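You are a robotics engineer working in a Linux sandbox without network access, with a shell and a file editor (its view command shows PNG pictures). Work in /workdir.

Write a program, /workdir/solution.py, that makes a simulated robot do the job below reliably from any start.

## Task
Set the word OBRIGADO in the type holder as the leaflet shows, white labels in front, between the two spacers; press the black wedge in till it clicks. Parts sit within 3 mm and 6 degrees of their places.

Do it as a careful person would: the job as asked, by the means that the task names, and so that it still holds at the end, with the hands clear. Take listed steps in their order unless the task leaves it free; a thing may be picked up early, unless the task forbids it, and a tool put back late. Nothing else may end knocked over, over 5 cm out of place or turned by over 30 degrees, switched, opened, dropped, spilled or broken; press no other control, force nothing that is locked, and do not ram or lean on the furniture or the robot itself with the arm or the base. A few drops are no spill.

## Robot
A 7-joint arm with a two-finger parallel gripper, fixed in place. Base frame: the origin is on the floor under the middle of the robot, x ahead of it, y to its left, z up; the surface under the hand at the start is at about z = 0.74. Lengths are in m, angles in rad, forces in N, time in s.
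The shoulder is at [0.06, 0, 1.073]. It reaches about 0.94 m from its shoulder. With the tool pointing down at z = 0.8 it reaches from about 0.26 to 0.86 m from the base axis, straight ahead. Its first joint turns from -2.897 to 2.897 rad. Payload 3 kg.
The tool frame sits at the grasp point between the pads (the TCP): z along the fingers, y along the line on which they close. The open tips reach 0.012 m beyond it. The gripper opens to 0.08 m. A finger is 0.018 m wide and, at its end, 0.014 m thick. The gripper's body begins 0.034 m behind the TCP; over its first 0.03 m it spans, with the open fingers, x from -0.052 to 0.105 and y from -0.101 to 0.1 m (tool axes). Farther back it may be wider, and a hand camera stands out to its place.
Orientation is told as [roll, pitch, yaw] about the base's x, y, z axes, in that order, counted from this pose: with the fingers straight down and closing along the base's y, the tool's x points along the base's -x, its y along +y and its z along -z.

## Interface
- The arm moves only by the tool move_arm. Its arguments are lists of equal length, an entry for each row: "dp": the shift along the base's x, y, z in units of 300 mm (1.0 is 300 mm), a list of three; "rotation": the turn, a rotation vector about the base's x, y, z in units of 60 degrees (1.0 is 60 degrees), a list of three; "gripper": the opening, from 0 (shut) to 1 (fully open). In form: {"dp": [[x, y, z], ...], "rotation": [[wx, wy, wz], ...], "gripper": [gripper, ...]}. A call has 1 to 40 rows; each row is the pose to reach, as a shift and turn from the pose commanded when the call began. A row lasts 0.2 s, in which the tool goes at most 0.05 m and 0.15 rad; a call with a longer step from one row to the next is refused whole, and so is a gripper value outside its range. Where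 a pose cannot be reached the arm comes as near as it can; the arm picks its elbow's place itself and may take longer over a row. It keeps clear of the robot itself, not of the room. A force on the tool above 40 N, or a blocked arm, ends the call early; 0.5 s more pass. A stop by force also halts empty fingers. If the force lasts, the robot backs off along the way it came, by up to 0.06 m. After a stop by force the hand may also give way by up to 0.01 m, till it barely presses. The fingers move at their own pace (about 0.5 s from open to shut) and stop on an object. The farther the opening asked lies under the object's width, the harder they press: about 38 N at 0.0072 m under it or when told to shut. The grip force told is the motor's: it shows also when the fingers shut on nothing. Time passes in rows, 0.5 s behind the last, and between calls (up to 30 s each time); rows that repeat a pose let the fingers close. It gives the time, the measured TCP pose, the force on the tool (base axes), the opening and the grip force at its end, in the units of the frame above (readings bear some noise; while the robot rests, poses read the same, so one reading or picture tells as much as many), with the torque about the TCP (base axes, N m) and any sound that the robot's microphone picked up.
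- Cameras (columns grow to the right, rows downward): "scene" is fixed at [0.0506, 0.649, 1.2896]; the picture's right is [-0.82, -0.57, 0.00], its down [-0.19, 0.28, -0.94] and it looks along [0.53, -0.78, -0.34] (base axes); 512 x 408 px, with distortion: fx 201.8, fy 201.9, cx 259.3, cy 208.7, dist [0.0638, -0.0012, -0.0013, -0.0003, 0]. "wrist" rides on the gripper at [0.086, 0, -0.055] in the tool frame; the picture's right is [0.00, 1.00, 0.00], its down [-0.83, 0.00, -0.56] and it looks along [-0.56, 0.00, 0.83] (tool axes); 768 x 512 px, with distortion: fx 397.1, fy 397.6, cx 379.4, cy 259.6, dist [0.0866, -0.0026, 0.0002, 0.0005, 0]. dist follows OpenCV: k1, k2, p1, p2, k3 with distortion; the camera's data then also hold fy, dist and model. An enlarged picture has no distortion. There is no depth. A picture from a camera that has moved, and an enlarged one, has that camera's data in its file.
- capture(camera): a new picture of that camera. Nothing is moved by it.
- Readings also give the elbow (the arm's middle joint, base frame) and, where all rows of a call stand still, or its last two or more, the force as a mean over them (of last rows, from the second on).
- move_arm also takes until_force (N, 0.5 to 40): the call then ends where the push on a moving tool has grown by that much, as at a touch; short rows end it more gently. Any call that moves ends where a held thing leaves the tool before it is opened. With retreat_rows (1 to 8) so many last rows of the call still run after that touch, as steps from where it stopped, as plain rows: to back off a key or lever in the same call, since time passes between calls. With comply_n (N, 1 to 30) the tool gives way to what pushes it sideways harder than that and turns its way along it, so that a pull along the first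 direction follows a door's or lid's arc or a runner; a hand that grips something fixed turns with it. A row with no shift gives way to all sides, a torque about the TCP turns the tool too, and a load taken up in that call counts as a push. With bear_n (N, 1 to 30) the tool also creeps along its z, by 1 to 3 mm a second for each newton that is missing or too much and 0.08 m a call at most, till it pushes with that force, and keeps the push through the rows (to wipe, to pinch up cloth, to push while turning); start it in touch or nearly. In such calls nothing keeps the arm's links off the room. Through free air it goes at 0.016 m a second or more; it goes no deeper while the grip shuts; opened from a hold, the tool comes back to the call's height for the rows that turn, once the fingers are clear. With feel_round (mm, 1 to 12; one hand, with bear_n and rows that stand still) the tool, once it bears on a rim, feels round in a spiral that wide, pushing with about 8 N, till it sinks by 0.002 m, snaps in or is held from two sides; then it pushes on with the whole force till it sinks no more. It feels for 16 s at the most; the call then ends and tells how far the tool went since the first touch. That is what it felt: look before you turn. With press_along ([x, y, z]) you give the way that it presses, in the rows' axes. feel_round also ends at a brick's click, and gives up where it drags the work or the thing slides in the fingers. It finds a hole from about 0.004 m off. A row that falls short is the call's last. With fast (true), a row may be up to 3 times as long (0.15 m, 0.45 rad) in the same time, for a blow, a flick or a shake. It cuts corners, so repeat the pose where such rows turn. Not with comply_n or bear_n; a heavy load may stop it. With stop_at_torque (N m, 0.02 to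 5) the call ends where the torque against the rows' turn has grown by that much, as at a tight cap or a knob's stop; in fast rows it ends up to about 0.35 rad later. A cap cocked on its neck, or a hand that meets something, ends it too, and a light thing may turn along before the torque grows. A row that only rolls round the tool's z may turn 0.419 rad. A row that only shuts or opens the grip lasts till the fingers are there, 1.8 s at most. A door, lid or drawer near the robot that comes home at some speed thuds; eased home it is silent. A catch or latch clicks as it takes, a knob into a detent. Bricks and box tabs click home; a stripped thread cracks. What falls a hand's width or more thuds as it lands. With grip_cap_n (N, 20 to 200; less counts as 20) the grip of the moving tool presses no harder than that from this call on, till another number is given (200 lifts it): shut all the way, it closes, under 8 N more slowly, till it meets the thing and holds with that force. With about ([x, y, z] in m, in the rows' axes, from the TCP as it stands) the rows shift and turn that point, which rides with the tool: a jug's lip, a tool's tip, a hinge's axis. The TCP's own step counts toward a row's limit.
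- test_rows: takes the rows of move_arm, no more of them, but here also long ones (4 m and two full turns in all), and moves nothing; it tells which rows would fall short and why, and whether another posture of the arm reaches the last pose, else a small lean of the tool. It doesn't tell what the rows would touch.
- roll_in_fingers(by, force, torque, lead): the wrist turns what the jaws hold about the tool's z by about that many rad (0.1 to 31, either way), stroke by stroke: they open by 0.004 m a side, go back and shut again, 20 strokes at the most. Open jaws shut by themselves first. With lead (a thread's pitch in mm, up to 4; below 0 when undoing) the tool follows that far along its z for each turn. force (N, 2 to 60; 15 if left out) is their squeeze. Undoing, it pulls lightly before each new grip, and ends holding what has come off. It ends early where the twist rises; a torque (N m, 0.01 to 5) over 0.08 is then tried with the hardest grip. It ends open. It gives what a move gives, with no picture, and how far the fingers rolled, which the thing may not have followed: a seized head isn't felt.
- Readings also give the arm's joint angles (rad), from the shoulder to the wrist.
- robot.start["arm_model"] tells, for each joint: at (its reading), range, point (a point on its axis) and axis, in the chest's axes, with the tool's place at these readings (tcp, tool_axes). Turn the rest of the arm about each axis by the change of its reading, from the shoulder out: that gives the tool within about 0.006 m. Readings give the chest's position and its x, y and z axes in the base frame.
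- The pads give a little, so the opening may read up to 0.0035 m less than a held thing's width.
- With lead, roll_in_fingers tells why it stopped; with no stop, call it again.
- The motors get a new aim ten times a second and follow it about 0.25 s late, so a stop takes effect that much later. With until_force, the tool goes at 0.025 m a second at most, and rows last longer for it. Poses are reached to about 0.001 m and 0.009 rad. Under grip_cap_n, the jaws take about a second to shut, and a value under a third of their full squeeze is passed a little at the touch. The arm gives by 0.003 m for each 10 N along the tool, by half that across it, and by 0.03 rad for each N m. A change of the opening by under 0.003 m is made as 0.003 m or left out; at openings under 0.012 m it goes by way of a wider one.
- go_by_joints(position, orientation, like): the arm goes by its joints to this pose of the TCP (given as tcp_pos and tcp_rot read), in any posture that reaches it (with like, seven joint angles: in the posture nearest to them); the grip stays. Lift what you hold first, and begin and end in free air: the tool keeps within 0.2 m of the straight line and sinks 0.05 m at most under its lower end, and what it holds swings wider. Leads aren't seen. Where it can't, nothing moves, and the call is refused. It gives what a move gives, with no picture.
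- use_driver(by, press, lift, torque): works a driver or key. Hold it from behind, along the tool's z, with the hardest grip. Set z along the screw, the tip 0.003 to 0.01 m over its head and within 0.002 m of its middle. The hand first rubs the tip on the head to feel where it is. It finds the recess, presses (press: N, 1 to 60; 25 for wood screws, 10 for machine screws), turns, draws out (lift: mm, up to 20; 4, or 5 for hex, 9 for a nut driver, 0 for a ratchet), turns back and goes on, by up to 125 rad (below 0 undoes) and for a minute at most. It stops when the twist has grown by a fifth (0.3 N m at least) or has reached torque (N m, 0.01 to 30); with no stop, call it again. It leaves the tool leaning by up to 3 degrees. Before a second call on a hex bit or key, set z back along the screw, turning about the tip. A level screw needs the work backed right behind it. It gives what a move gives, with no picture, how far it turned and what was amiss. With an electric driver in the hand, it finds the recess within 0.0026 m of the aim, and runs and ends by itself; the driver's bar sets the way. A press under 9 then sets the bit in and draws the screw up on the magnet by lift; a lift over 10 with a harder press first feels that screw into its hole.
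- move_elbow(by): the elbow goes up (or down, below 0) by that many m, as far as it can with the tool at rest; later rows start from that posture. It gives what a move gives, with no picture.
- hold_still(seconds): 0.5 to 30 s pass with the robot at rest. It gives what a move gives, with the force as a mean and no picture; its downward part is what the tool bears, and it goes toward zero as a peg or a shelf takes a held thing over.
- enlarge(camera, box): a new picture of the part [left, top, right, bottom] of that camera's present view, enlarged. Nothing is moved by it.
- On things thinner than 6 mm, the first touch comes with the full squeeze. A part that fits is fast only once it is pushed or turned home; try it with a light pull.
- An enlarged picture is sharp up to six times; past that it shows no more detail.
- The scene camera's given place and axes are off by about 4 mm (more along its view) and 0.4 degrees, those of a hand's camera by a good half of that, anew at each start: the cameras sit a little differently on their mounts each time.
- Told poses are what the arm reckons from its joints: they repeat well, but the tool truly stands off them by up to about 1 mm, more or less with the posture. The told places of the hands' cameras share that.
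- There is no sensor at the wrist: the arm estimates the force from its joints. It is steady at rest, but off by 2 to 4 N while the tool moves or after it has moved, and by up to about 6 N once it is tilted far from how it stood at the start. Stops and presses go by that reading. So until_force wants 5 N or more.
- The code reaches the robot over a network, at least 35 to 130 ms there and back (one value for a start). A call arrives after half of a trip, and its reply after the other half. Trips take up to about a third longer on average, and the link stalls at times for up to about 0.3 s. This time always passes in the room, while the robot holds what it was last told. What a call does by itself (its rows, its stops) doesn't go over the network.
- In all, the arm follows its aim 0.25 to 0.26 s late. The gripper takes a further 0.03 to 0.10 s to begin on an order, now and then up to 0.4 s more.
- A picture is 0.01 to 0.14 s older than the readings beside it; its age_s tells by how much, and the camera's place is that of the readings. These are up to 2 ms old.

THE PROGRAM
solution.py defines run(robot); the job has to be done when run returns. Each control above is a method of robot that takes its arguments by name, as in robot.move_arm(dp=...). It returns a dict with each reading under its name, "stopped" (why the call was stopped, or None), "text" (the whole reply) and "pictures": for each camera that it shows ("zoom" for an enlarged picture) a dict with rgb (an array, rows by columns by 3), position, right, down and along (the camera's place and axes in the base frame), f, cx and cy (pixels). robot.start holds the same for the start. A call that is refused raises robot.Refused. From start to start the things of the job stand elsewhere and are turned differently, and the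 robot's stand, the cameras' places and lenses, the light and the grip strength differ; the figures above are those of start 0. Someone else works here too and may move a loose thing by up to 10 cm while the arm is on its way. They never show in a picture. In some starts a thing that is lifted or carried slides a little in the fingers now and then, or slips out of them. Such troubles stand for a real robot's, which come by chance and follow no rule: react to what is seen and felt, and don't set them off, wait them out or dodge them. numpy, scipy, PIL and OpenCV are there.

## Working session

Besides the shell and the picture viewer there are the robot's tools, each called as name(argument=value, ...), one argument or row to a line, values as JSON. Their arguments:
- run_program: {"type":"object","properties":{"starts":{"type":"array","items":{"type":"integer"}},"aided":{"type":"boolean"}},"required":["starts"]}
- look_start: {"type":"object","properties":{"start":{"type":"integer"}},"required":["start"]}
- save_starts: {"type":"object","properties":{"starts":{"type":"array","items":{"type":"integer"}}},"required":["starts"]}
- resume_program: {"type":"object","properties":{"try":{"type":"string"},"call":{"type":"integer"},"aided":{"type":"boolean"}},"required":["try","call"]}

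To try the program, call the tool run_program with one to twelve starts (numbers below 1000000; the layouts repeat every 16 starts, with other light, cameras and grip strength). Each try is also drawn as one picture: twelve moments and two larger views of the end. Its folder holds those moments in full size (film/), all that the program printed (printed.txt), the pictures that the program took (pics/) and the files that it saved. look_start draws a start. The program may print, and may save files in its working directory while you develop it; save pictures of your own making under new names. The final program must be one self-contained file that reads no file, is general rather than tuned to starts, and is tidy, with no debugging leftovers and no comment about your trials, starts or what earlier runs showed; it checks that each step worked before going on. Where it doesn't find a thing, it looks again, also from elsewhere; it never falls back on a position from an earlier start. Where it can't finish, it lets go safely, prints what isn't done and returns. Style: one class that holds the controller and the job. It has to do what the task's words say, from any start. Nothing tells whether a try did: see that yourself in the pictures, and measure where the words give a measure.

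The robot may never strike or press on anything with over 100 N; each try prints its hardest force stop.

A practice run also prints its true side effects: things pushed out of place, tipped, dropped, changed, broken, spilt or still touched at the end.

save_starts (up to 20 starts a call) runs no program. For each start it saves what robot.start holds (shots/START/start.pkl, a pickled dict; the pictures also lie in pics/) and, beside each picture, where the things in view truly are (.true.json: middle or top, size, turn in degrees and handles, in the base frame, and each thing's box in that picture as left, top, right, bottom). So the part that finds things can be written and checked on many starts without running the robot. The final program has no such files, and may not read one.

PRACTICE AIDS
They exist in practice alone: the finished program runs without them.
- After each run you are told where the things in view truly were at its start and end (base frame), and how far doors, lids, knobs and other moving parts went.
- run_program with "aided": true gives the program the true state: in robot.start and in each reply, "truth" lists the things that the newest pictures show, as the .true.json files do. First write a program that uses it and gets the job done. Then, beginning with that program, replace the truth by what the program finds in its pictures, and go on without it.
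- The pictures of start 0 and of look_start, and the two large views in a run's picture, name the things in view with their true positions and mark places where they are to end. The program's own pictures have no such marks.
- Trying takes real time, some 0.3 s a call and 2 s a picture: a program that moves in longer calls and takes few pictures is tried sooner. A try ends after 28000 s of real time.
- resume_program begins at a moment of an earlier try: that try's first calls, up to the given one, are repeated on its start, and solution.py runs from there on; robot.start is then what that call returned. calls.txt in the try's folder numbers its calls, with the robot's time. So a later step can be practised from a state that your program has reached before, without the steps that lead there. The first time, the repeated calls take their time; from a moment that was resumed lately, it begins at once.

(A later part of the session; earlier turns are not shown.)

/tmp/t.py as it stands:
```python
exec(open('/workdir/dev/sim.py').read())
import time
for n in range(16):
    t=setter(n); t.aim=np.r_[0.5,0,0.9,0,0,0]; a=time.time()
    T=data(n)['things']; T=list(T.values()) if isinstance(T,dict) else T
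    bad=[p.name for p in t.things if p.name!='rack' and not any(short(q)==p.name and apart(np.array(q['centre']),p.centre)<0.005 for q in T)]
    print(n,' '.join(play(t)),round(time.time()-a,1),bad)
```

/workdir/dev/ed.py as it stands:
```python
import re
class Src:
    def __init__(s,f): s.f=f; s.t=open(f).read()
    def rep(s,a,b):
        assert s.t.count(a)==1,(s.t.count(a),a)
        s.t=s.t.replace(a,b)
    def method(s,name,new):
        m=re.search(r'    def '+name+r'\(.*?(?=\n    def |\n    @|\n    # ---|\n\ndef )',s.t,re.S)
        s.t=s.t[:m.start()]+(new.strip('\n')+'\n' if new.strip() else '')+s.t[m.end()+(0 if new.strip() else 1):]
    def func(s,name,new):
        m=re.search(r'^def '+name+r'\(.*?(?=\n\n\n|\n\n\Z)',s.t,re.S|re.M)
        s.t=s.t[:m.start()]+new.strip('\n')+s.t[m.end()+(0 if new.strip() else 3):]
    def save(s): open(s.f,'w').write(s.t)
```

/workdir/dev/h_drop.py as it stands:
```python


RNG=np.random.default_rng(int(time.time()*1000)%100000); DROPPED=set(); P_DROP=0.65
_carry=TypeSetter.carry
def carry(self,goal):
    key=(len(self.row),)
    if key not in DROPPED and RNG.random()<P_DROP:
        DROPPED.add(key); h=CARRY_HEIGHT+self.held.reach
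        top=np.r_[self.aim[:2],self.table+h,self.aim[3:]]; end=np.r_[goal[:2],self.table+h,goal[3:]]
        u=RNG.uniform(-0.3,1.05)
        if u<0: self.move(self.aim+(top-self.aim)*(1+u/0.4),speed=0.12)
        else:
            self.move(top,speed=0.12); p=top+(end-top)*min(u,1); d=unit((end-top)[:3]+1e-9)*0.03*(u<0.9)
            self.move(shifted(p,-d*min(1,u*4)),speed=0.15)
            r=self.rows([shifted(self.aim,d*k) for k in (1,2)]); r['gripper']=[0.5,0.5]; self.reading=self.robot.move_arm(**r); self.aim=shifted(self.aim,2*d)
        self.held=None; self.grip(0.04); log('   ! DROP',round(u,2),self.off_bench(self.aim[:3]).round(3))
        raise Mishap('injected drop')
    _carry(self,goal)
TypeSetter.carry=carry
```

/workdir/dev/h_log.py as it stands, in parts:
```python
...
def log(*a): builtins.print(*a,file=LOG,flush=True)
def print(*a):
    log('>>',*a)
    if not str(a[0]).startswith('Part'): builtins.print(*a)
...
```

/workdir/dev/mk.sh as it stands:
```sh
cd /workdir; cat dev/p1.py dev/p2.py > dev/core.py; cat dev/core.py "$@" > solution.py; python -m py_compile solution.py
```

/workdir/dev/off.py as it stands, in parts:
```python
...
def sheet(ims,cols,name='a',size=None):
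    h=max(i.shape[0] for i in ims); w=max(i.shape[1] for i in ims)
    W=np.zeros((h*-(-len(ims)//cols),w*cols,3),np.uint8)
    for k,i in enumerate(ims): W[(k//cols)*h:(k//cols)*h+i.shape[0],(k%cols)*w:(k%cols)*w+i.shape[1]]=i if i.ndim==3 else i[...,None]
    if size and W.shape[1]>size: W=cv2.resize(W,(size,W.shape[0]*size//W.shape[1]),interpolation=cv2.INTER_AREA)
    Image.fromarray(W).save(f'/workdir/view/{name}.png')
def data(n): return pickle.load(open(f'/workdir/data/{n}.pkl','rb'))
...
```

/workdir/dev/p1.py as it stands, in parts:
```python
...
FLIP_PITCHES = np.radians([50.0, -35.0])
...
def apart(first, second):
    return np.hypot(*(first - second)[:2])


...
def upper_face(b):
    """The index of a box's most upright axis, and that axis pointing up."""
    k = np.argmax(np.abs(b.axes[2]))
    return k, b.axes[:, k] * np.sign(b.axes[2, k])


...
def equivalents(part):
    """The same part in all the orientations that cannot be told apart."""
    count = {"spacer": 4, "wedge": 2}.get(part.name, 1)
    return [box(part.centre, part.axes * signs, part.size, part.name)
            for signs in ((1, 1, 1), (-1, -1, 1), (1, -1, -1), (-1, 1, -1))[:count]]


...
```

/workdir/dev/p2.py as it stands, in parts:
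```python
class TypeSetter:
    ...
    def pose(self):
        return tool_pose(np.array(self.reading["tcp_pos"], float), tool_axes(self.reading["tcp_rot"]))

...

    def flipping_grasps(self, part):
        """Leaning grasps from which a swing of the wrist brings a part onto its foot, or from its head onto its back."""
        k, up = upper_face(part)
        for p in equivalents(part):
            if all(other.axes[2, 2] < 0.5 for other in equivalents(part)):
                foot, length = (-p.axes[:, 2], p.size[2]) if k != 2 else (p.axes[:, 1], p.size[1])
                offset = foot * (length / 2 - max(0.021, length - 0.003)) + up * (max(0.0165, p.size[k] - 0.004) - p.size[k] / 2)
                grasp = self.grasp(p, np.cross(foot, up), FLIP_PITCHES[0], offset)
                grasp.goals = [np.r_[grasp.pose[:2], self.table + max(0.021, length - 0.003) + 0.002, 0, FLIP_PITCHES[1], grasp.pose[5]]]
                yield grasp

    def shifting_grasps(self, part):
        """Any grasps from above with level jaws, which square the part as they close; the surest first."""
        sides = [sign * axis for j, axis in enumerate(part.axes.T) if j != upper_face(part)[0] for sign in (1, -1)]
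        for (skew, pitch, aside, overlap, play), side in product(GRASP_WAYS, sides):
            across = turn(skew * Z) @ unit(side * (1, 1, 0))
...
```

```bash
cd /workdir && grep -n -E 'O |check_row|DROP' runs/026_start1/log.txt | head -30 | cut -c1-200; ls runs/026_start1/pics | tail -4; ls runs/026_start1/film
```

```text
15:#66 check_row s:0.34[ 0.2 -0.2] min s:0.34[ 0.2 -0.2]
16:#70 inspect O [ 0.7478 -0.1154  0.7604] yaw -82 up [0. 0. 1.] q 0.31 | letter o type d [-1.2  0.6  0.4] yaw -82.0 tilt 0
20:   ! DROP 0.86 [-0.047  0.007  0.081]
23:#93 rough_fits O 0.22* -0.01 -0.07 -0.02 -0.08 -0.10 | [0.047 0.064 0.009] t90 (3.7s)
24:#97 inspect O [0.6549 0.0526 0.7499] yaw -180 up [ 1. -0. -0.] q 0.31 | letter o type d [-1.1 -0.4  0.9] yaw 178.0 tilt 90
25:#101 inspect O [0.655  0.0526 0.7495] yaw -180 up [1. 0. 0.] q 0.31 | letter o type d [-1.  -0.4  0.5] yaw 178.0 tilt 90
29:#114 put_down O [0.4513 0.0988 0.7494] yaw 102 up [1.   0.   0.01] q 0.00
30:#118 inspect O [0.4498 0.1    0.7497] yaw 102 up [1. 0. 0.] q 0.30 | letter o type d [-1.2  0.   0.7] yaw 102.0 tilt 90
34:#131 put_down O [0.4462 0.1162 0.7529] yaw -78 up [0.08 0.   1.  ] q 0.00
35:#136 inspect O [0.4457 0.1162 0.7528] yaw -78 up [ 0. -0.  1.] q 0.30 | letter o type d [-1.3  0.2  0.8] yaw 103.0 tilt 0
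41:#154 check_row O:0.33[-0.3 -1.1] min s:0.31[-0.2 -0.3]
48:#176 check_row B:0.25[-0.1 -0.9] min B:0.25[-0.1 -0.9]
55:#198 check_row R:0.24[ 0.1 -0.8] min B:0.22[-0.1 -0.6]
63:#221 check_row I:0.23[-0.1 -1.2] min R:0.20[-0.3 -0.8]
68:   ! DROP 0.83 [ 0.005 -0.003  0.081]
83:#289 check_row G:0.21[-0.1 -0.1] min I:0.20[-0.3 -1.1]
88:   ! DROP 0.53 [-0.041  0.046  0.081]
103:#356 check_row A:0.15[ 0.1 -1.1] min A:0.15[ 0.1 -1.1]
108:   ! DROP 0.9 [ 0.041 -0.01   0.08 ]
129:#444 check_row D:0.21[-0.1 -0.7] min A:0.15[-0.1 -0.7]
130:#448 inspect O [ 0.7402 -0.0673  0.7603] yaw -83 up [0. 0. 1.] q 0.32 | letter o type d [-0.8 -0.3  0.3] yaw -82.0 tilt 0
134:   ! DROP 0.45 [0.097 0.058 0.08 ]
137:#471 rough_fits O 0.30 0.00 -0.06 -0.03 -0.01 -0.12 |  (3.4s)
138:#475 inspect O [ 0.7113 -0.0306  0.7607] yaw -84 up [ 0.   -0.98  0.18] q 0.32 | letter o type d [-0.7 -0.6  0.7] yaw -83.0 tilt 80
139:#479 inspect O [ 0.7115 -0.0305  0.7601] yaw -84 up [-0.   -0.98  0.18] q 0.31 | letter o type d [-0.5 -0.5  0.1] yaw -83.0 tilt 80
143:#493 put_down O [0.4523 0.1012 0.7506] yaw 13 up [ 0. -1. -0.] q 0.00
144:#497 inspect O [0.4509 0.1022 0.7505] yaw 13 up [-0. -1. -0.] q 0.29 | letter o type d [-1.1  0.2  0.5] yaw 13.0 tilt 90
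148:#510 put_down O [0.4473 0.1167 0.7529] yaw 13 up [-0.   -0.09  1.  ] q 0.00
149:#515 inspect O [0.4463 0.1164 0.7527] yaw 12 up [-0. -0.  1.] q 0.30 | letter o type d [-0.7  0.4  0.7] yaw 13.0 tilt 0
155:#533 check_row O:0.20[-0.  -0.9] min A:0.16[-0.1 -0.6]
681_zoom.json
681_zoom.png
714_zoom.json
714_zoom.png
00_0s.png
01_39s.png
02_88s.png
03_133s.png
04_189s.png
05_264s.png
06_406s.png
07_560s.png
08_735s.png
09_862s.png
10_1010s.png
11_1123s.png
```

View /workdir/runs/026_start1/film.png

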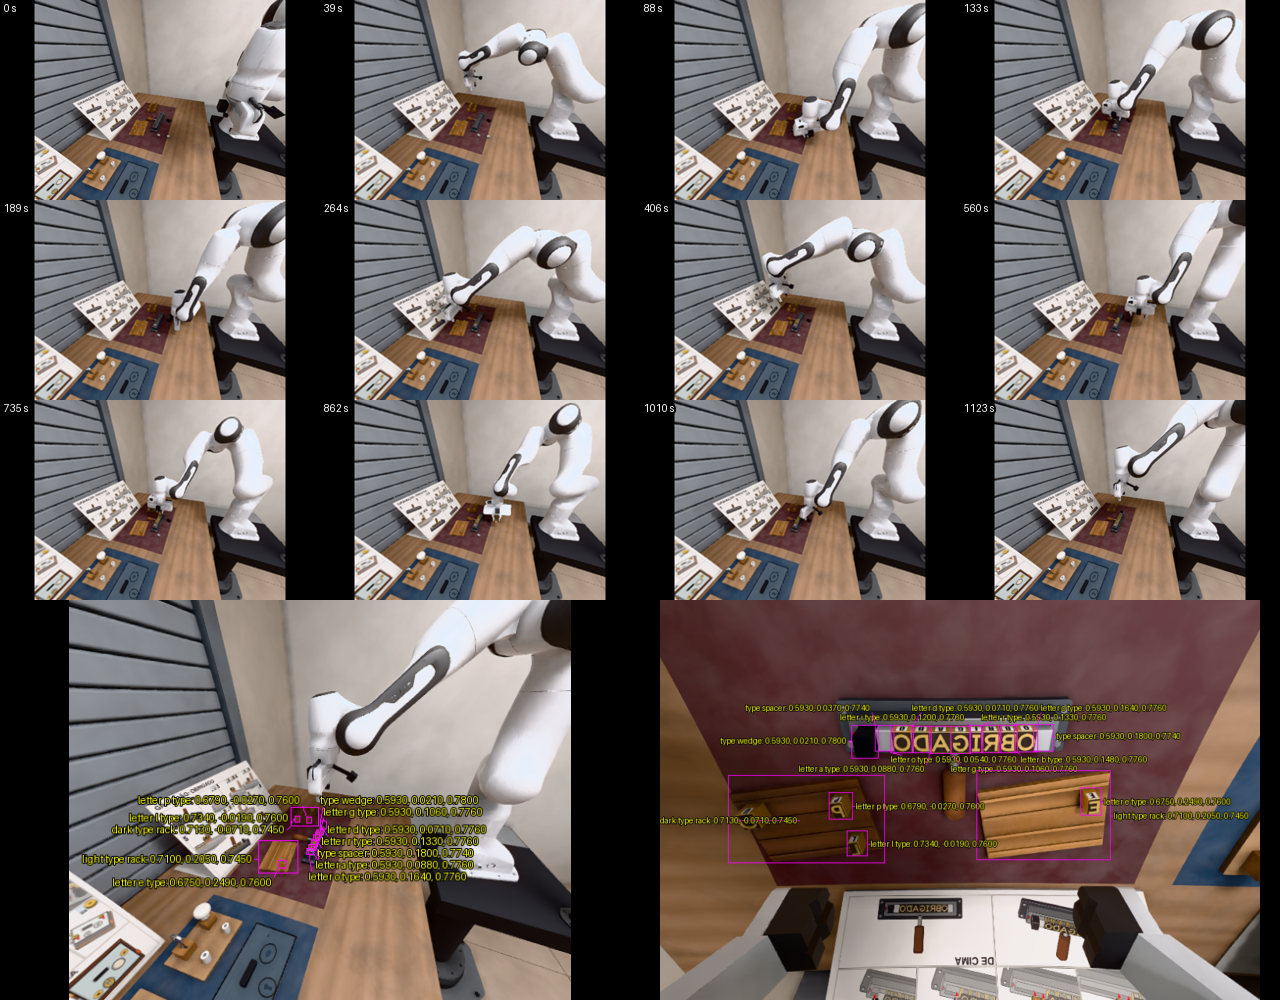

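```bash
cd /workdir && ls runs/026_start1/pics | grep png | sed -n 18,40p | tr '\n' ' '; python - <<'EOF'
from PIL import Image
import glob
fs=sorted(glob.glob('/workdir/runs/026_start1/pics/*zoom.png'))
print([f[-12:-9] for f in fs][:30])
EOF
```

```text
040_zoom.png 042_zoom.png 045_zoom.png 047_zoom.png 050_zoom.png 052_zoom.png 055_zoom.png 057_zoom.png 061_zoom.png 081_zoom.png 083_zoom.png 086_zoom.png 089_zoom.png 101_wrist.png 104_wrist.png 106_wrist.png 108_wrist.png 110_wrist.png 113_wrist.png 115_zoom.png 118_zoom.png 120_zoom.png 123_zoom.png ['040', '042', '045', '047', '050', '052', '055', '057', '061', '081', '083', '086', '089', '115', '118', '120', '123', '126', '140', '142', '146', '161', '163', '166', '183', '186', '188', '191', '208', '210']
```

```bash
cd /workdir && head -c 600 runs/026_start1/calls.txt; python - <<'EOF'
exec(open('/workdir/dev/off.py').read())
ims=[cv2.resize(np.array(Image.open(f'/workdir/runs/026_start1/pics/{k}_zoom.png').convert('RGB')),(600,400)) for k in ('161','163','183','714')]
sheet(ims,2)
EOF
```

```text
1 3.0 s move_arm
2 3.1 s capture
3 5.6 s move_arm
4 5.7 s capture
5 7.6 s move_arm
6 7.7 s capture
7 10.1 s move_arm
8 10.2 s capture
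9 12.2 s move_arm
10 12.3 s capture
11 16.0 s move_arm
12 16.1 s capture
13 20.2 s move_arm
14 20.3 s capture
15 23.3 s move_arm
16 23.4 s capture
17 26.1 s move_arm
18 26.2 s capture
19 29.4 s move_arm
20 32.2 s move_arm
21 32.3 s capture
22 34.5 s move_arm
23 34.6 s capture
24 36.9 s move_arm
25 37.0 s capture
26 39.4 s move_arm
27 39.5 s capture
28 41.8 s move_arm
29 41.9 s capture
30 44.1 s move_arm
31 44.2 s capture
32 49.8 s move_arm
33 49.9 s enlarge
34 5
```

View /workdir/view/a.png

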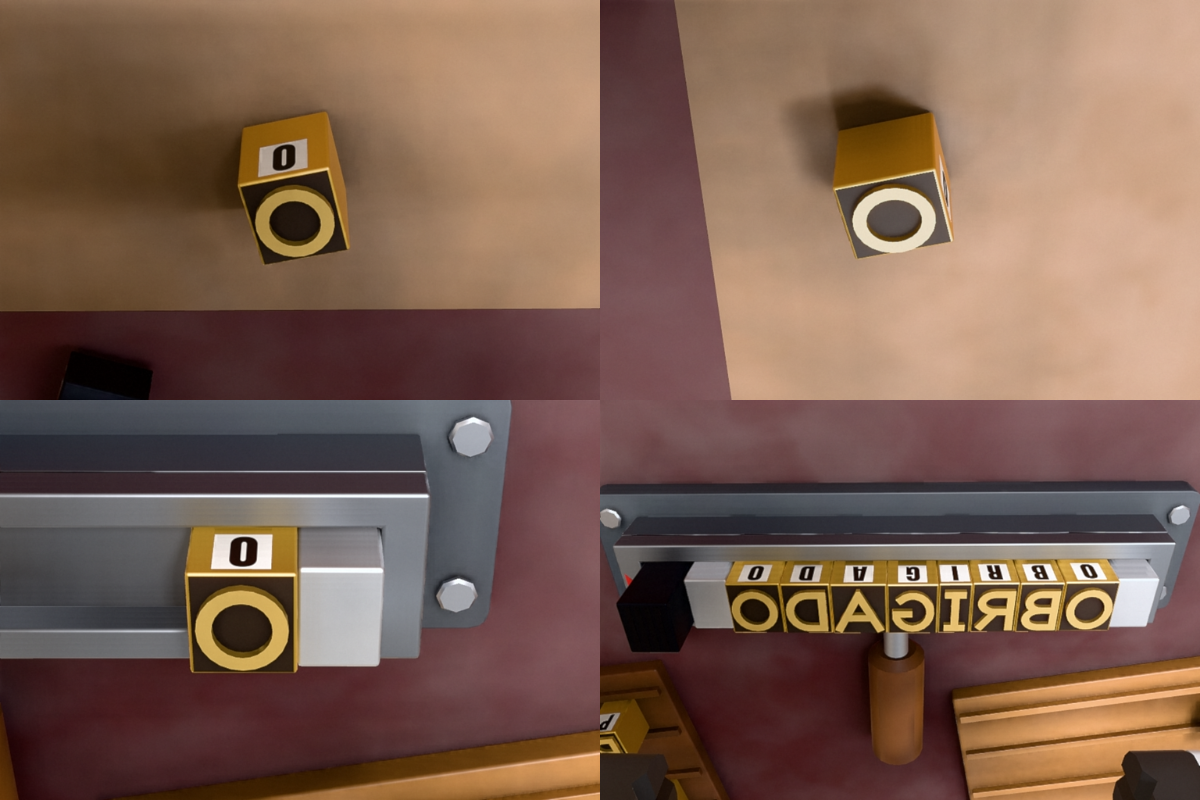

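```bash
cd /workdir && grep -n -E 'inspect I' runs/026_start6/log.txt | cut -c1-160; python - <<'EOF'
exec(open('/workdir/dev/off.py').read())
ims=[cv2.resize(np.array(Image.open(f'/workdir/runs/026_start1/pics/{k}_zoom.png').convert('RGB')),(450,300)) for k in ('161','166')]
# views from behind in the old data
for n,want in ((0,'I'),(0,'O')):
    d=data(n); print(set(p['tag'] for p in d['pics']))
fs=sorted(glob.glob('/workdir/runs/026_start6/pics/*zoom.png'))
ims.append(cv2.resize(np.array(Image.open(fs[-1]).convert('RGB')),(450,300)))
ims.append(cv2.resize(np.array(Image.open(fs[-2]).convert('RGB')),(450,300)))
sheet(ims,2)
EOF
```

```text
77:#279 inspect I [0.7179 0.1664 0.7599] yaw -77 up [ 0. -0.  1.] q 0.24 | letter i type d [ 0.9 -0.6 -0.1] yaw -77.0 tilt 0
85:#306 inspect I [0.6832 0.1564 0.7498] yaw 95 up [-0. -1.  0.] q 0.28 | letter i type d [ 0.2 -0.6 -0.2] yaw -85.0 tilt 90
86:#310 inspect I [0.683  0.1561 0.7501] yaw 95 up [-0. -1. -0.] q 0.33 | letter i type d [ 0.  -0.9  0.1] yaw -85.0 tilt 90
91:#327 inspect I [0.454  0.0294 0.7501] yaw 4 up [ 0. -1. -0.] q 0.34 | letter i type d [ 1.  -0.6  0.1] yaw -176.0 tilt 90
96:#344 inspect I [0.4534 0.0428 0.7517] yaw 4 up [-0.  0.  1.] q 0.33 | letter i type d [ 0.4 -1.2 -0.3] yaw -176.0 tilt 0Traceback (most recent call last):
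  File "<stdin>", line 5, in <module>
TypeError: unhashable type: 'dict'
```

View /workdir/view/a.png

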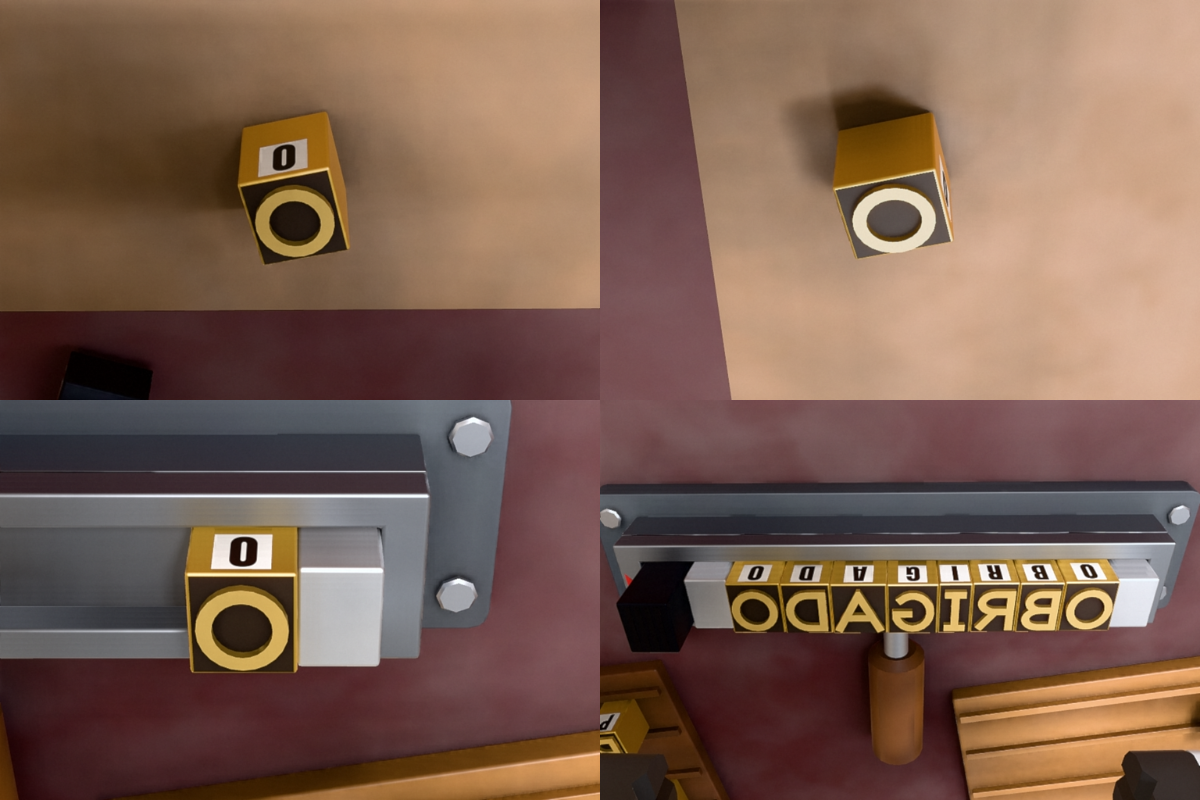

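```bash
cd /workdir && cat >> dev/off.py <<'EOF'
def pic_files(run,n0,n1):
    "pictures taken by the calls n0..n1 (call numbers as in log.txt)"
    calls=[l.split() for l in open(f'/workdir/runs/{run}/calls.txt')]
    shots=[int(c[0]) for c in calls if c[3] in ('capture','enlarge')]
    fs=sorted(f for f in glob.glob(f'/workdir/runs/{run}/pics/*.png') if not f.split('/')[-1].startswith('000'))
    assert len(fs)==len(shots),(len(fs),len(shots))
    return [f for n,f in zip(shots,fs) if n0<=n<=n1]
def show(run,n0,n1,cols=3,size=(450,300)):
    fs=pic_files(run,n0,n1); sheet([cv2.resize(np.array(Image.open(f).convert('RGB')),size,interpolation=cv2.INTER_AREA) for f in fs],cols); return fs
EOF
wc -l runs/026_start6/calls.txt; grep -c -E 'capture|enlarge' runs/026_start6/calls.txt; ls runs/026_start6/pics/*.png | wc -l; awk '{print $4}' runs/026_start6/calls.txt | sort | uniq -c; tail -3 runs/026_start6/log.txt | cut -c1-100; ls runs/026_start6/pics/*.png | head -5;  ls runs/026_start6/pics/*.png | tail -2
```

```text
867 runs/026_start6/calls.txt
213
215
     69 capture
    144 enlarge
    618 move_arm
     36 test_rows
#866 check_row s:0.17[-0.   0.9] O:0.21[-0.1  1. ] B:0.20[-0.3  0.8] R:0.21[-0.4  1.2] I:0.18[0.1 0.
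>> The word is set and the wedge is in.
cpu 77
runs/026_start6/pics/000_scene.png
runs/026_start6/pics/000_wrist.png
runs/026_start6/pics/002_wrist.png
runs/026_start6/pics/005_wrist.png
runs/026_start6/pics/007_wrist.png
runs/026_start6/pics/896_zoom.png
runs/026_start6/pics/927_zoom.png
```

```bash
cd /workdir && python - <<'EOF'
exec(open('/workdir/dev/off.py').read())
r='026_start6'
fs=pic_files(r,275,279)+pic_files(r,340,344)+pic_files(r,345,366)[-1:]+pic_files(r,860,867)[-1:]
print(fs)
sheet([cv2.resize(np.array(Image.open(f).convert('RGB')),(420,280),interpolation=cv2.INTER_AREA) for f in fs],3)
EOF
```

```text
['/workdir/runs/026_start6/pics/315_zoom.png', '/workdir/runs/026_start6/pics/317_zoom.png', '/workdir/runs/026_start6/pics/319_zoom.png', '/workdir/runs/026_start6/pics/386_zoom.png', '/workdir/runs/026_start6/pics/388_zoom.png', '/workdir/runs/026_start6/pics/411_zoom.png', '/workdir/runs/026_start6/pics/927_zoom.png']
```

View /workdir/view/a.png

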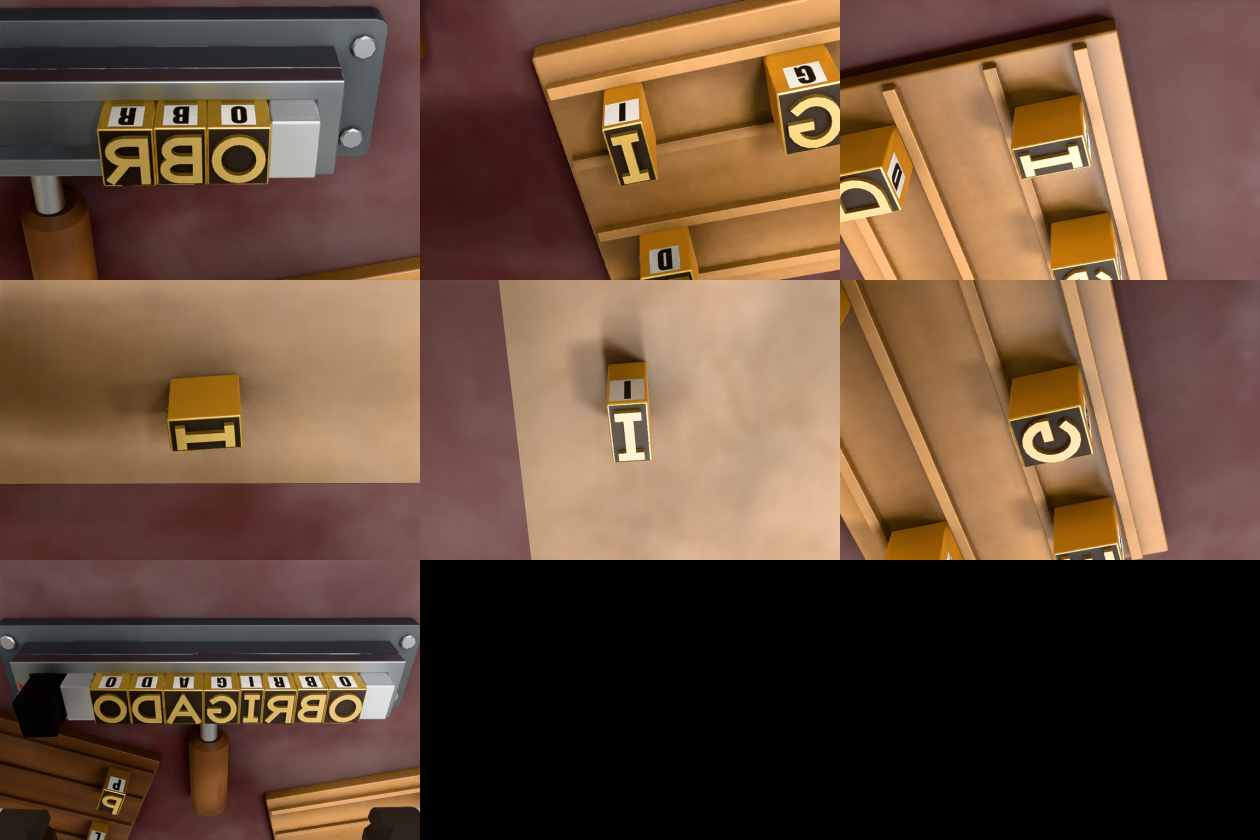

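```bash
cd /workdir; tail -75 runs/026_start9/log.txt | cut -c1-190 | head -60
```

```text
>> Part 8: injected drop.
#346 survey rack:0.26 rack:0.15 OPULED missing []
#350 inspect D [0.5028 0.0993 0.7519] yaw -79 up [-0. -0.  1.] q 0.28 | letter d type d [-0.2 -0.7 -0.1] yaw -79.0 tilt 0
#351 plan [0.503 0.097 0.763 0.    0.    1.765] play 0.014 span+0.000 goal None
#353 still_there True q 0.26 [-0.1 -0.4  0. ]
#356 pick w 0.0192 of 0.0200
#361 enter_slot slot_y 0.2 dz [ 3.2 -0.   0.9]
#366 seat_part dx -0.54
#368 check_row D:0.21[-0.5  0.3] min A:0.11[-0.4  0.3]
#372 inspect O [ 0.7422 -0.0956  0.7599] yaw -77 up [0. 0. 1.] q 0.30 | letter o type d [ 0.2 -0.6 -0.1] yaw -77.0 tilt 0
#373 plan [ 0.743 -0.097  0.771  0.     0.     1.8  ] play 0.014 span+0.000 goal None
#375 still_there True q 0.29 [-0.3 -0.2  0. ]
#378 pick w 0.0196 of 0.0200
   ! DROP 0.37 [0.118 0.046 0.08 ]
>> Part 9: injected drop.
#395 survey rack:0.27 rack:0.14 PLUE missing ['O']
#395 rough_fits O 0.20 -0.02 0.04 -0.00 -0.20 -0.14 |  (3.3s)
#399 inspect O [ 0.6817 -0.0851  0.7618] yaw 118 up [ 0.    0.17 -0.99] q 0.28 | letter o type d [-0.3 -1.1  0.8] yaw -61.0 tilt 170
#403 inspect O [ 0.6817 -0.0848  0.7615] yaw 118 up [-0.    0.17 -0.99] q 0.28 | letter o type d [-0.3 -0.8  0.5] yaw -61.0 tilt 170
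#404 plan [ 0.682 -0.085  0.773  0.    -0.003 -1.075] play 0.014 span+0.004 goal [0.503 0.03  0.763 0.    0.    3.2  ]
#407 still_there True q 0.19 [ 0.5 -0.3  0. ]
#410 pick w 0.0196 of 0.0200
#419 put_down O [0.5023 0.0302 0.7519] yaw 3 up [ 0. -0. -1.] q 0.00
#424 inspect O [0.5019 0.0295 0.7522] yaw -179 up [-0. -0. -1.] q 0.40 | letter o type d [-0.1 -0.5 -0.8] yaw -178.0 tilt 175
#425 plan [0.502 0.029 0.764 0.    0.    1.596] play 0.014 span+0.000 goal [ 0.503  0.03   0.763  0.     0.    -1.512]
#427 still_there True q 0.47 [-0.2 -0.4  0. ]
#430 pick w 0.0171 of 0.0178
#438 put_down O [0.5027 0.0296 0.7521] yaw 3 up [ 0.   -0.01 -1.  ] q 0.00
#442 inspect O [0.5029 0.0277 0.7521] yaw -178 up [ 0.  0. -1.] q 0.40 | letter o type d [-0.1 -0.3  0.1] yaw 3.0 tilt 180
#443 plan [0.503 0.028 0.764 0.    0.    1.606] play 0.014 span+0.000 goal [ 0.503  0.03   0.763  0.     0.    -1.512]
#445 still_there True q 0.45 [-0.2 -0.4  0. ]
#448 pick w 0.0171 of 0.0178
#456 put_down O [0.5019 0.029  0.752 ] yaw 3 up [-0.  0. -1.] q 0.00
#460 inspect O [0.5024 0.0272 0.7523] yaw -177 up [-0. -0. -1.] q 0.41 | letter o type d [-0.6 -0.8  0.3] yaw -176.0 tilt 180
#461 plan [0.502 0.027 0.764 0.    0.    1.614] play 0.014 span+0.000 goal [ 0.503  0.03   0.763  0.     0.    -1.512]
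#463 still_there True q 0.47 [ 0.  -0.3  0. ]
#466 pick w 0.0171 of 0.0178
#474 put_down O [0.5028 0.0295 0.7518] yaw 4 up [-0. -0. -1.] q 0.00
#478 inspect O [0.5027 0.0276 0.7521] yaw -178 up [-0. -0. -1.] q 0.40 | letter o type d [-0.3 -0.4  0.1] yaw 4.0 tilt 180
#479 plan [0.503 0.028 0.764 0.    0.    1.613] play 0.014 span+0.000 goal [ 0.503  0.03   0.763  0.     0.    -1.512]
#481 still_there True q 0.46 [-0.3 -0.2  0. ]
#484 pick w 0.0171 of 0.0178
#492 put_down O [0.5038 0.03   0.7525] yaw 3 up [ 0.   -0.01 -1.  ] q 0.00
#496 inspect O [0.5034 0.028  0.752 ] yaw -178 up [-0.  0. -1.] q 0.39 | letter o type d [ 0.4 -1.  -0. ] yaw -176.0 tilt 180
#497 plan [0.503 0.028 0.763 0.    0.    1.611] play 0.014 span+0.000 goal [ 0.503  0.03   0.763  0.     0.    -1.512]
#499 still_there True q 0.46 [-0.1  0.2  0. ]
#502 pick w 0.0171 of 0.0178
#510 put_down O [0.5025 0.0296 0.752 ] yaw 4 up [-0.  0. -1.] q 0.00
#514 inspect O [0.5029 0.0278 0.7522] yaw -178 up [-0.  0. -1.] q 0.40 | letter o type d [-0.1 -1.2  0.2] yaw 3.0 tilt 180
#515 plan [0.503 0.028 0.764 0.    0.    1.607] play 0.014 span+0.000 goal [ 0.503  0.03   0.763  0.     0.    -1.512]
#517 still_there True q 0.47 [-0.2 -0.2  0. ]
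#520 pick w 0.0171 of 0.0178
#528 put_down O [0.5035 0.0295 0.752 ] yaw 3 up [-0.01  0.   -1.  ] q 0.00
#532 inspect O [0.5031 0.0278 0.7519] yaw -178 up [-0.  0. -1.] q 0.40 | letter o type d [ 0.1 -0.2 -0.1] yaw -177.0 tilt 180
#533 plan [0.503 0.028 0.763 0.    0.    1.61 ] play 0.014 span+0.000 goal [ 0.503  0.03   0.763  0.     0.    -1.512]
#535 still_there True q 0.48 [-0.4 -0.   0. ]
#538 pick w 0.0171 of 0.0178
#546 put_down O [0.5028 0.0302 0.7517] yaw 4 up [ 0.  0. -1.] q 0.00
#550 inspect O [0.5031 0.0284 0.7518] yaw -177 up [-0.  0. -1.] q 0.40 | letter o type d [ 0.1 -0.6 -0.2] yaw 4.0 tilt 180
#551 plan [0.503 0.028 0.763 0.    0.    1.619] play 0.014 span+0.000 goal [ 0.503  0.03   0.763  0.     0.    -1.512]
```

```bash
cd /workdir && cat > dev/lg2.sh <<'EOF'
# drops, searches and mishaps of runs
for r in "$@"; do echo "== $r"; grep -E '^>>|  ! #|doubt|None \||rough_fits|\?|still_there False' runs/$r/log.txt | grep -v -E 'injected|left the tool|thud|snap' | cut -c1-${W:-150}; done
EOF
sh dev/lg2.sh 026_start1 026_start5 026_start6 026_start9
```

```text
== 026_start1
#31 rough_fits spacer 0.28* 0.19 0.22 0.04 0.01 0.05 | [-0.138 -0.046  0.009] t0 (1.5s)
#39 rough_fits wedge 0.24* 0.09 0.14 0.05 0.04 0.02 | [ 0.033 -0.076  0.008] t90 (3.1s)
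#93 rough_fits O 0.22* -0.01 -0.07 -0.02 -0.08 -0.10 | [0.047 0.064 0.009] t90 (3.7s)
   ! #347 stopped in row 16: the force on the tool passed its limit at [] None [0.5925, 0.0828, 0.7877] [0.002, 0.006, 1.567] [-0.3, 0.4, 0.2] 0.0195
#383 rough_fits D 0.18* 0.01 0.01 0.00 -0.01 -0.01 | [0.118 0.044 0.01 ] t90 (4.0s)
#471 rough_fits O 0.30 0.00 -0.06 -0.03 -0.01 -0.12 |  (3.4s)
#580 rough_fits wedge 0.24* 0.24* 0.14 0.10 0.05 0.03 | [ 0.032 -0.077  0.008] t90 (5.1s)
>> The word is set and the wedge is in.
== 026_start5
#32 rough_fits spacer 0.32 0.26* 0.13 0.06 -0.00 0.08 | [-0.068 -0.095  0.009] t0 (1.6s)
#40 rough_fits wedge 0.16* 0.09 0.09 0.06 0.05 0.14 | [0.221 0.018 0.008] t90 (2.9s)
#71 rough_fits spacer 0.30* 0.29* 0.04 0.03 0.02 -0.01 | [-0.068 -0.093  0.01 ] t0 (3.4s)
#286 rough_fits A 0.13* 0.13* 0.16 0.08* 0.02 0.03 | [-0.172  0.141  0.022] t20 (3.3s)
#355 rough_fits D 0.19* 0.19* -0.00 -0.00 -0.02 -0.02 | [-0.081  0.144  0.021] t107 (3.4s)
>> Part 9: it slipped out of the fingers.
#440 rough_fits O 0.21* 0.20* 0.02 0.02 -0.06 -0.06 | [0.202 0.167 0.02 ] t80 (2.9s)
#549 rough_fits wedge 0.17* 0.16* 0.12 0.03 -0.02 -0.03 | [0.221 0.019 0.008] t90 (2.5s)
>> The word is set and the wedge is in.
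== 026_start6
#31 rough_fits spacer 0.26* 0.20 0.11 0.04 0.02 -0.06 | [-0.119 -0.069  0.009] t0 (1.9s)
#39 rough_fits wedge 0.21* 0.15 0.14 0.11 0.09 0.04 | [-0.044 -0.106  0.008] t90 (2.8s)
#69 rough_fits spacer 0.20 0.19 0.12 -0.02 0.02 0.06 |  (1.8s)
#212 rough_fits R 0.09* 0.03 0.01 -0.04 -0.08 -0.08 | [0.045 0.045 0.008] t90 (5.4s)
#302 rough_fits I 0.22* 0.03 0.01 -0.03 0.10 0.02 | [-0.058  0.09   0.01 ] t90 (3.4s)
#457 rough_fits A 0.16 0.08* 0.02 0.01 -0.02 0.01 | [-0.149  0.109  0.02 ] t100 (3.0s)
#463 inspect (A) None | spacer sleeve d [-11.8 -23.  -10.2] yaw -90.0 tilt 0
#558 rough_fits D 0.18 0.09 0.08 0.01 -0.00* -0.04 | [-0.059  0.132  0.068] t1 (3.6s)
#743 rough_fits wedge 0.25* 0.24* 0.16 0.13 0.11 0.08 | [ 0.    -0.14   0.008] t90 (2.8s)
>> Part 11: it slipped out of the fingers.
#789 rough_fits wedge 0.23* 0.16 0.11 0.10 0.09 0.08 | [-0.014 -0.09   0.008] t90 (4.8s)
>> The word is set and the wedge is in.
== 026_start9
#31 rough_fits spacer 0.22 0.20* 0.17 0.07 0.03 -0.00 | [-0.207 -0.072  0.009] t0 (1.9s)
#39 rough_fits wedge 0.19* 0.06 0.05 0.00 -0.02 0.09 | [-0.061 -0.141  0.008] t90 (2.7s)
#208 rough_fits G 0.18* 0.11 0.13 0.00 -0.02 0.03 | [-0.057  0.054  0.01 ] t90 (3.5s)
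#395 rough_fits O 0.20 -0.02 0.04 -0.00 -0.20 -0.14 |  (3.3s)
>> Not done: too much went wrong. Still to set: O, spacer, wedge.
```

```bash
cd /workdir && cat > /tmp/e3.py <<'EOF'
exec(open('dev/ed.py').read())
s=Src('dev/p1.py')
s.rep('''{"spacer": 4, "wedge": 2}.get(part.name, 1)''','''{"spacer": 4, "wedge": 2, "O": 2, "I": 2}.get(part.name, 1)''')
s.rep('''that cannot be told apart."""''','''that cannot be told apart; O and I have a label on either side."""''')
s.save()
s=Src('dev/p2.py')
s.method('flipping_grasps','''
    def flipping_grasps(self, part):
        """Leaning grasps from which a swing of the wrist brings a part onto its foot, or from its head onto its back or front."""
        k, up = upper_face(part)
        feet = [-p.axes[:, 2] for p in equivalents(part)]
        if any(foot[2] < -0.5 for foot in feet):
            return
        for foot in (part.axes[:, 1], -part.axes[:, 1]) if k == 2 else feet:
            length = np.abs(foot @ part.axes) @ part.size
            height = max(0.021, length - 0.003)
            offset = foot * (length / 2 - height) + up * (max(0.0165, part.size[k] - 0.004) - part.size[k] / 2)
            grasp = self.grasp(part, np.cross(foot, up), FLIP_PITCHES[0], offset)
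            grasp.goals = [np.r_[grasp.pose[:2], self.table + height + 0.002, 0, FLIP_PITCHES[1], grasp.pose[5]]]
            yield grasp
''')
s.save()
EOF
python /tmp/e3.py && sh dev/mk.sh dev/h_log.py dev/h_drop.py && python /tmp/t.py | head -8; grep -B4 -A3 '#347' runs/026_start1/log.txt | cut -c1-200; sed -n 344,349p runs/026_start1/calls.txt
```

```text
0 s O B R I G A D O~0/0 O s w~0/0 w~50/0 w 0.3 []
1 s O B R I G A D O s w~0/0 w~50/-0 w 0.1 []
2 s O~0/0 O B R I G A D O s~0/0 s~50/0 s w~-14/-0 w~50/-0 w 3.3 ['wedge']
3 s O B R I G A D O~0/0 O s w~0/0 w~50/0 w 0.3 []
4 s~0/0 s~50/0 s O B R I G A D O s w~0/0 w~50/0 w 0.3 []
5 s O B R I G A D O~0/0 O s w~0/0 w~50/0 w 0.3 []
6 s O B R I G A D~0/0 D O s w~0/0 w~50/-0 w 0.2 []
7 s O~0/0 O B~0/0 B R I G A D~0/0 D O~0/0 O s w~0/0 w~50/-0 w 0.7 []
#338 inspect A [0.4521 0.1033 0.7524] yaw -77 up [ 0. -0.  1.] q 0.26 | letter a type d [-0.9  0.3  0.4] yaw -77.0 tilt 0
#339 plan [0.452 0.102 0.763 0.    0.    1.8  ] play 0.014 span+0.000 goal None
#341 still_there True q 0.24 [-0.  -0.3  0. ]
#344 pick w 0.0195 of 0.0200
   ! #347 stopped in row 16: the force on the tool passed its limit at [] None [0.5925, 0.0828, 0.7877] [0.002, 0.006, 1.567] [-0.3, 0.4, 0.2] 0.0195
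#349 enter_slot slot_y 0.8 dz [4.1 0.  0.5]
#354 seat_part dx -0.42
#356 check_row A:0.15[ 0.1 -1.1] min A:0.15[ 0.1 -1.1]
344 576.2 s move_arm
345 577.8 s move_arm
346 580.0 s move_arm
347 583.8 s move_arm
348 585.2 s move_arm
349 586.0 s move_arm
```

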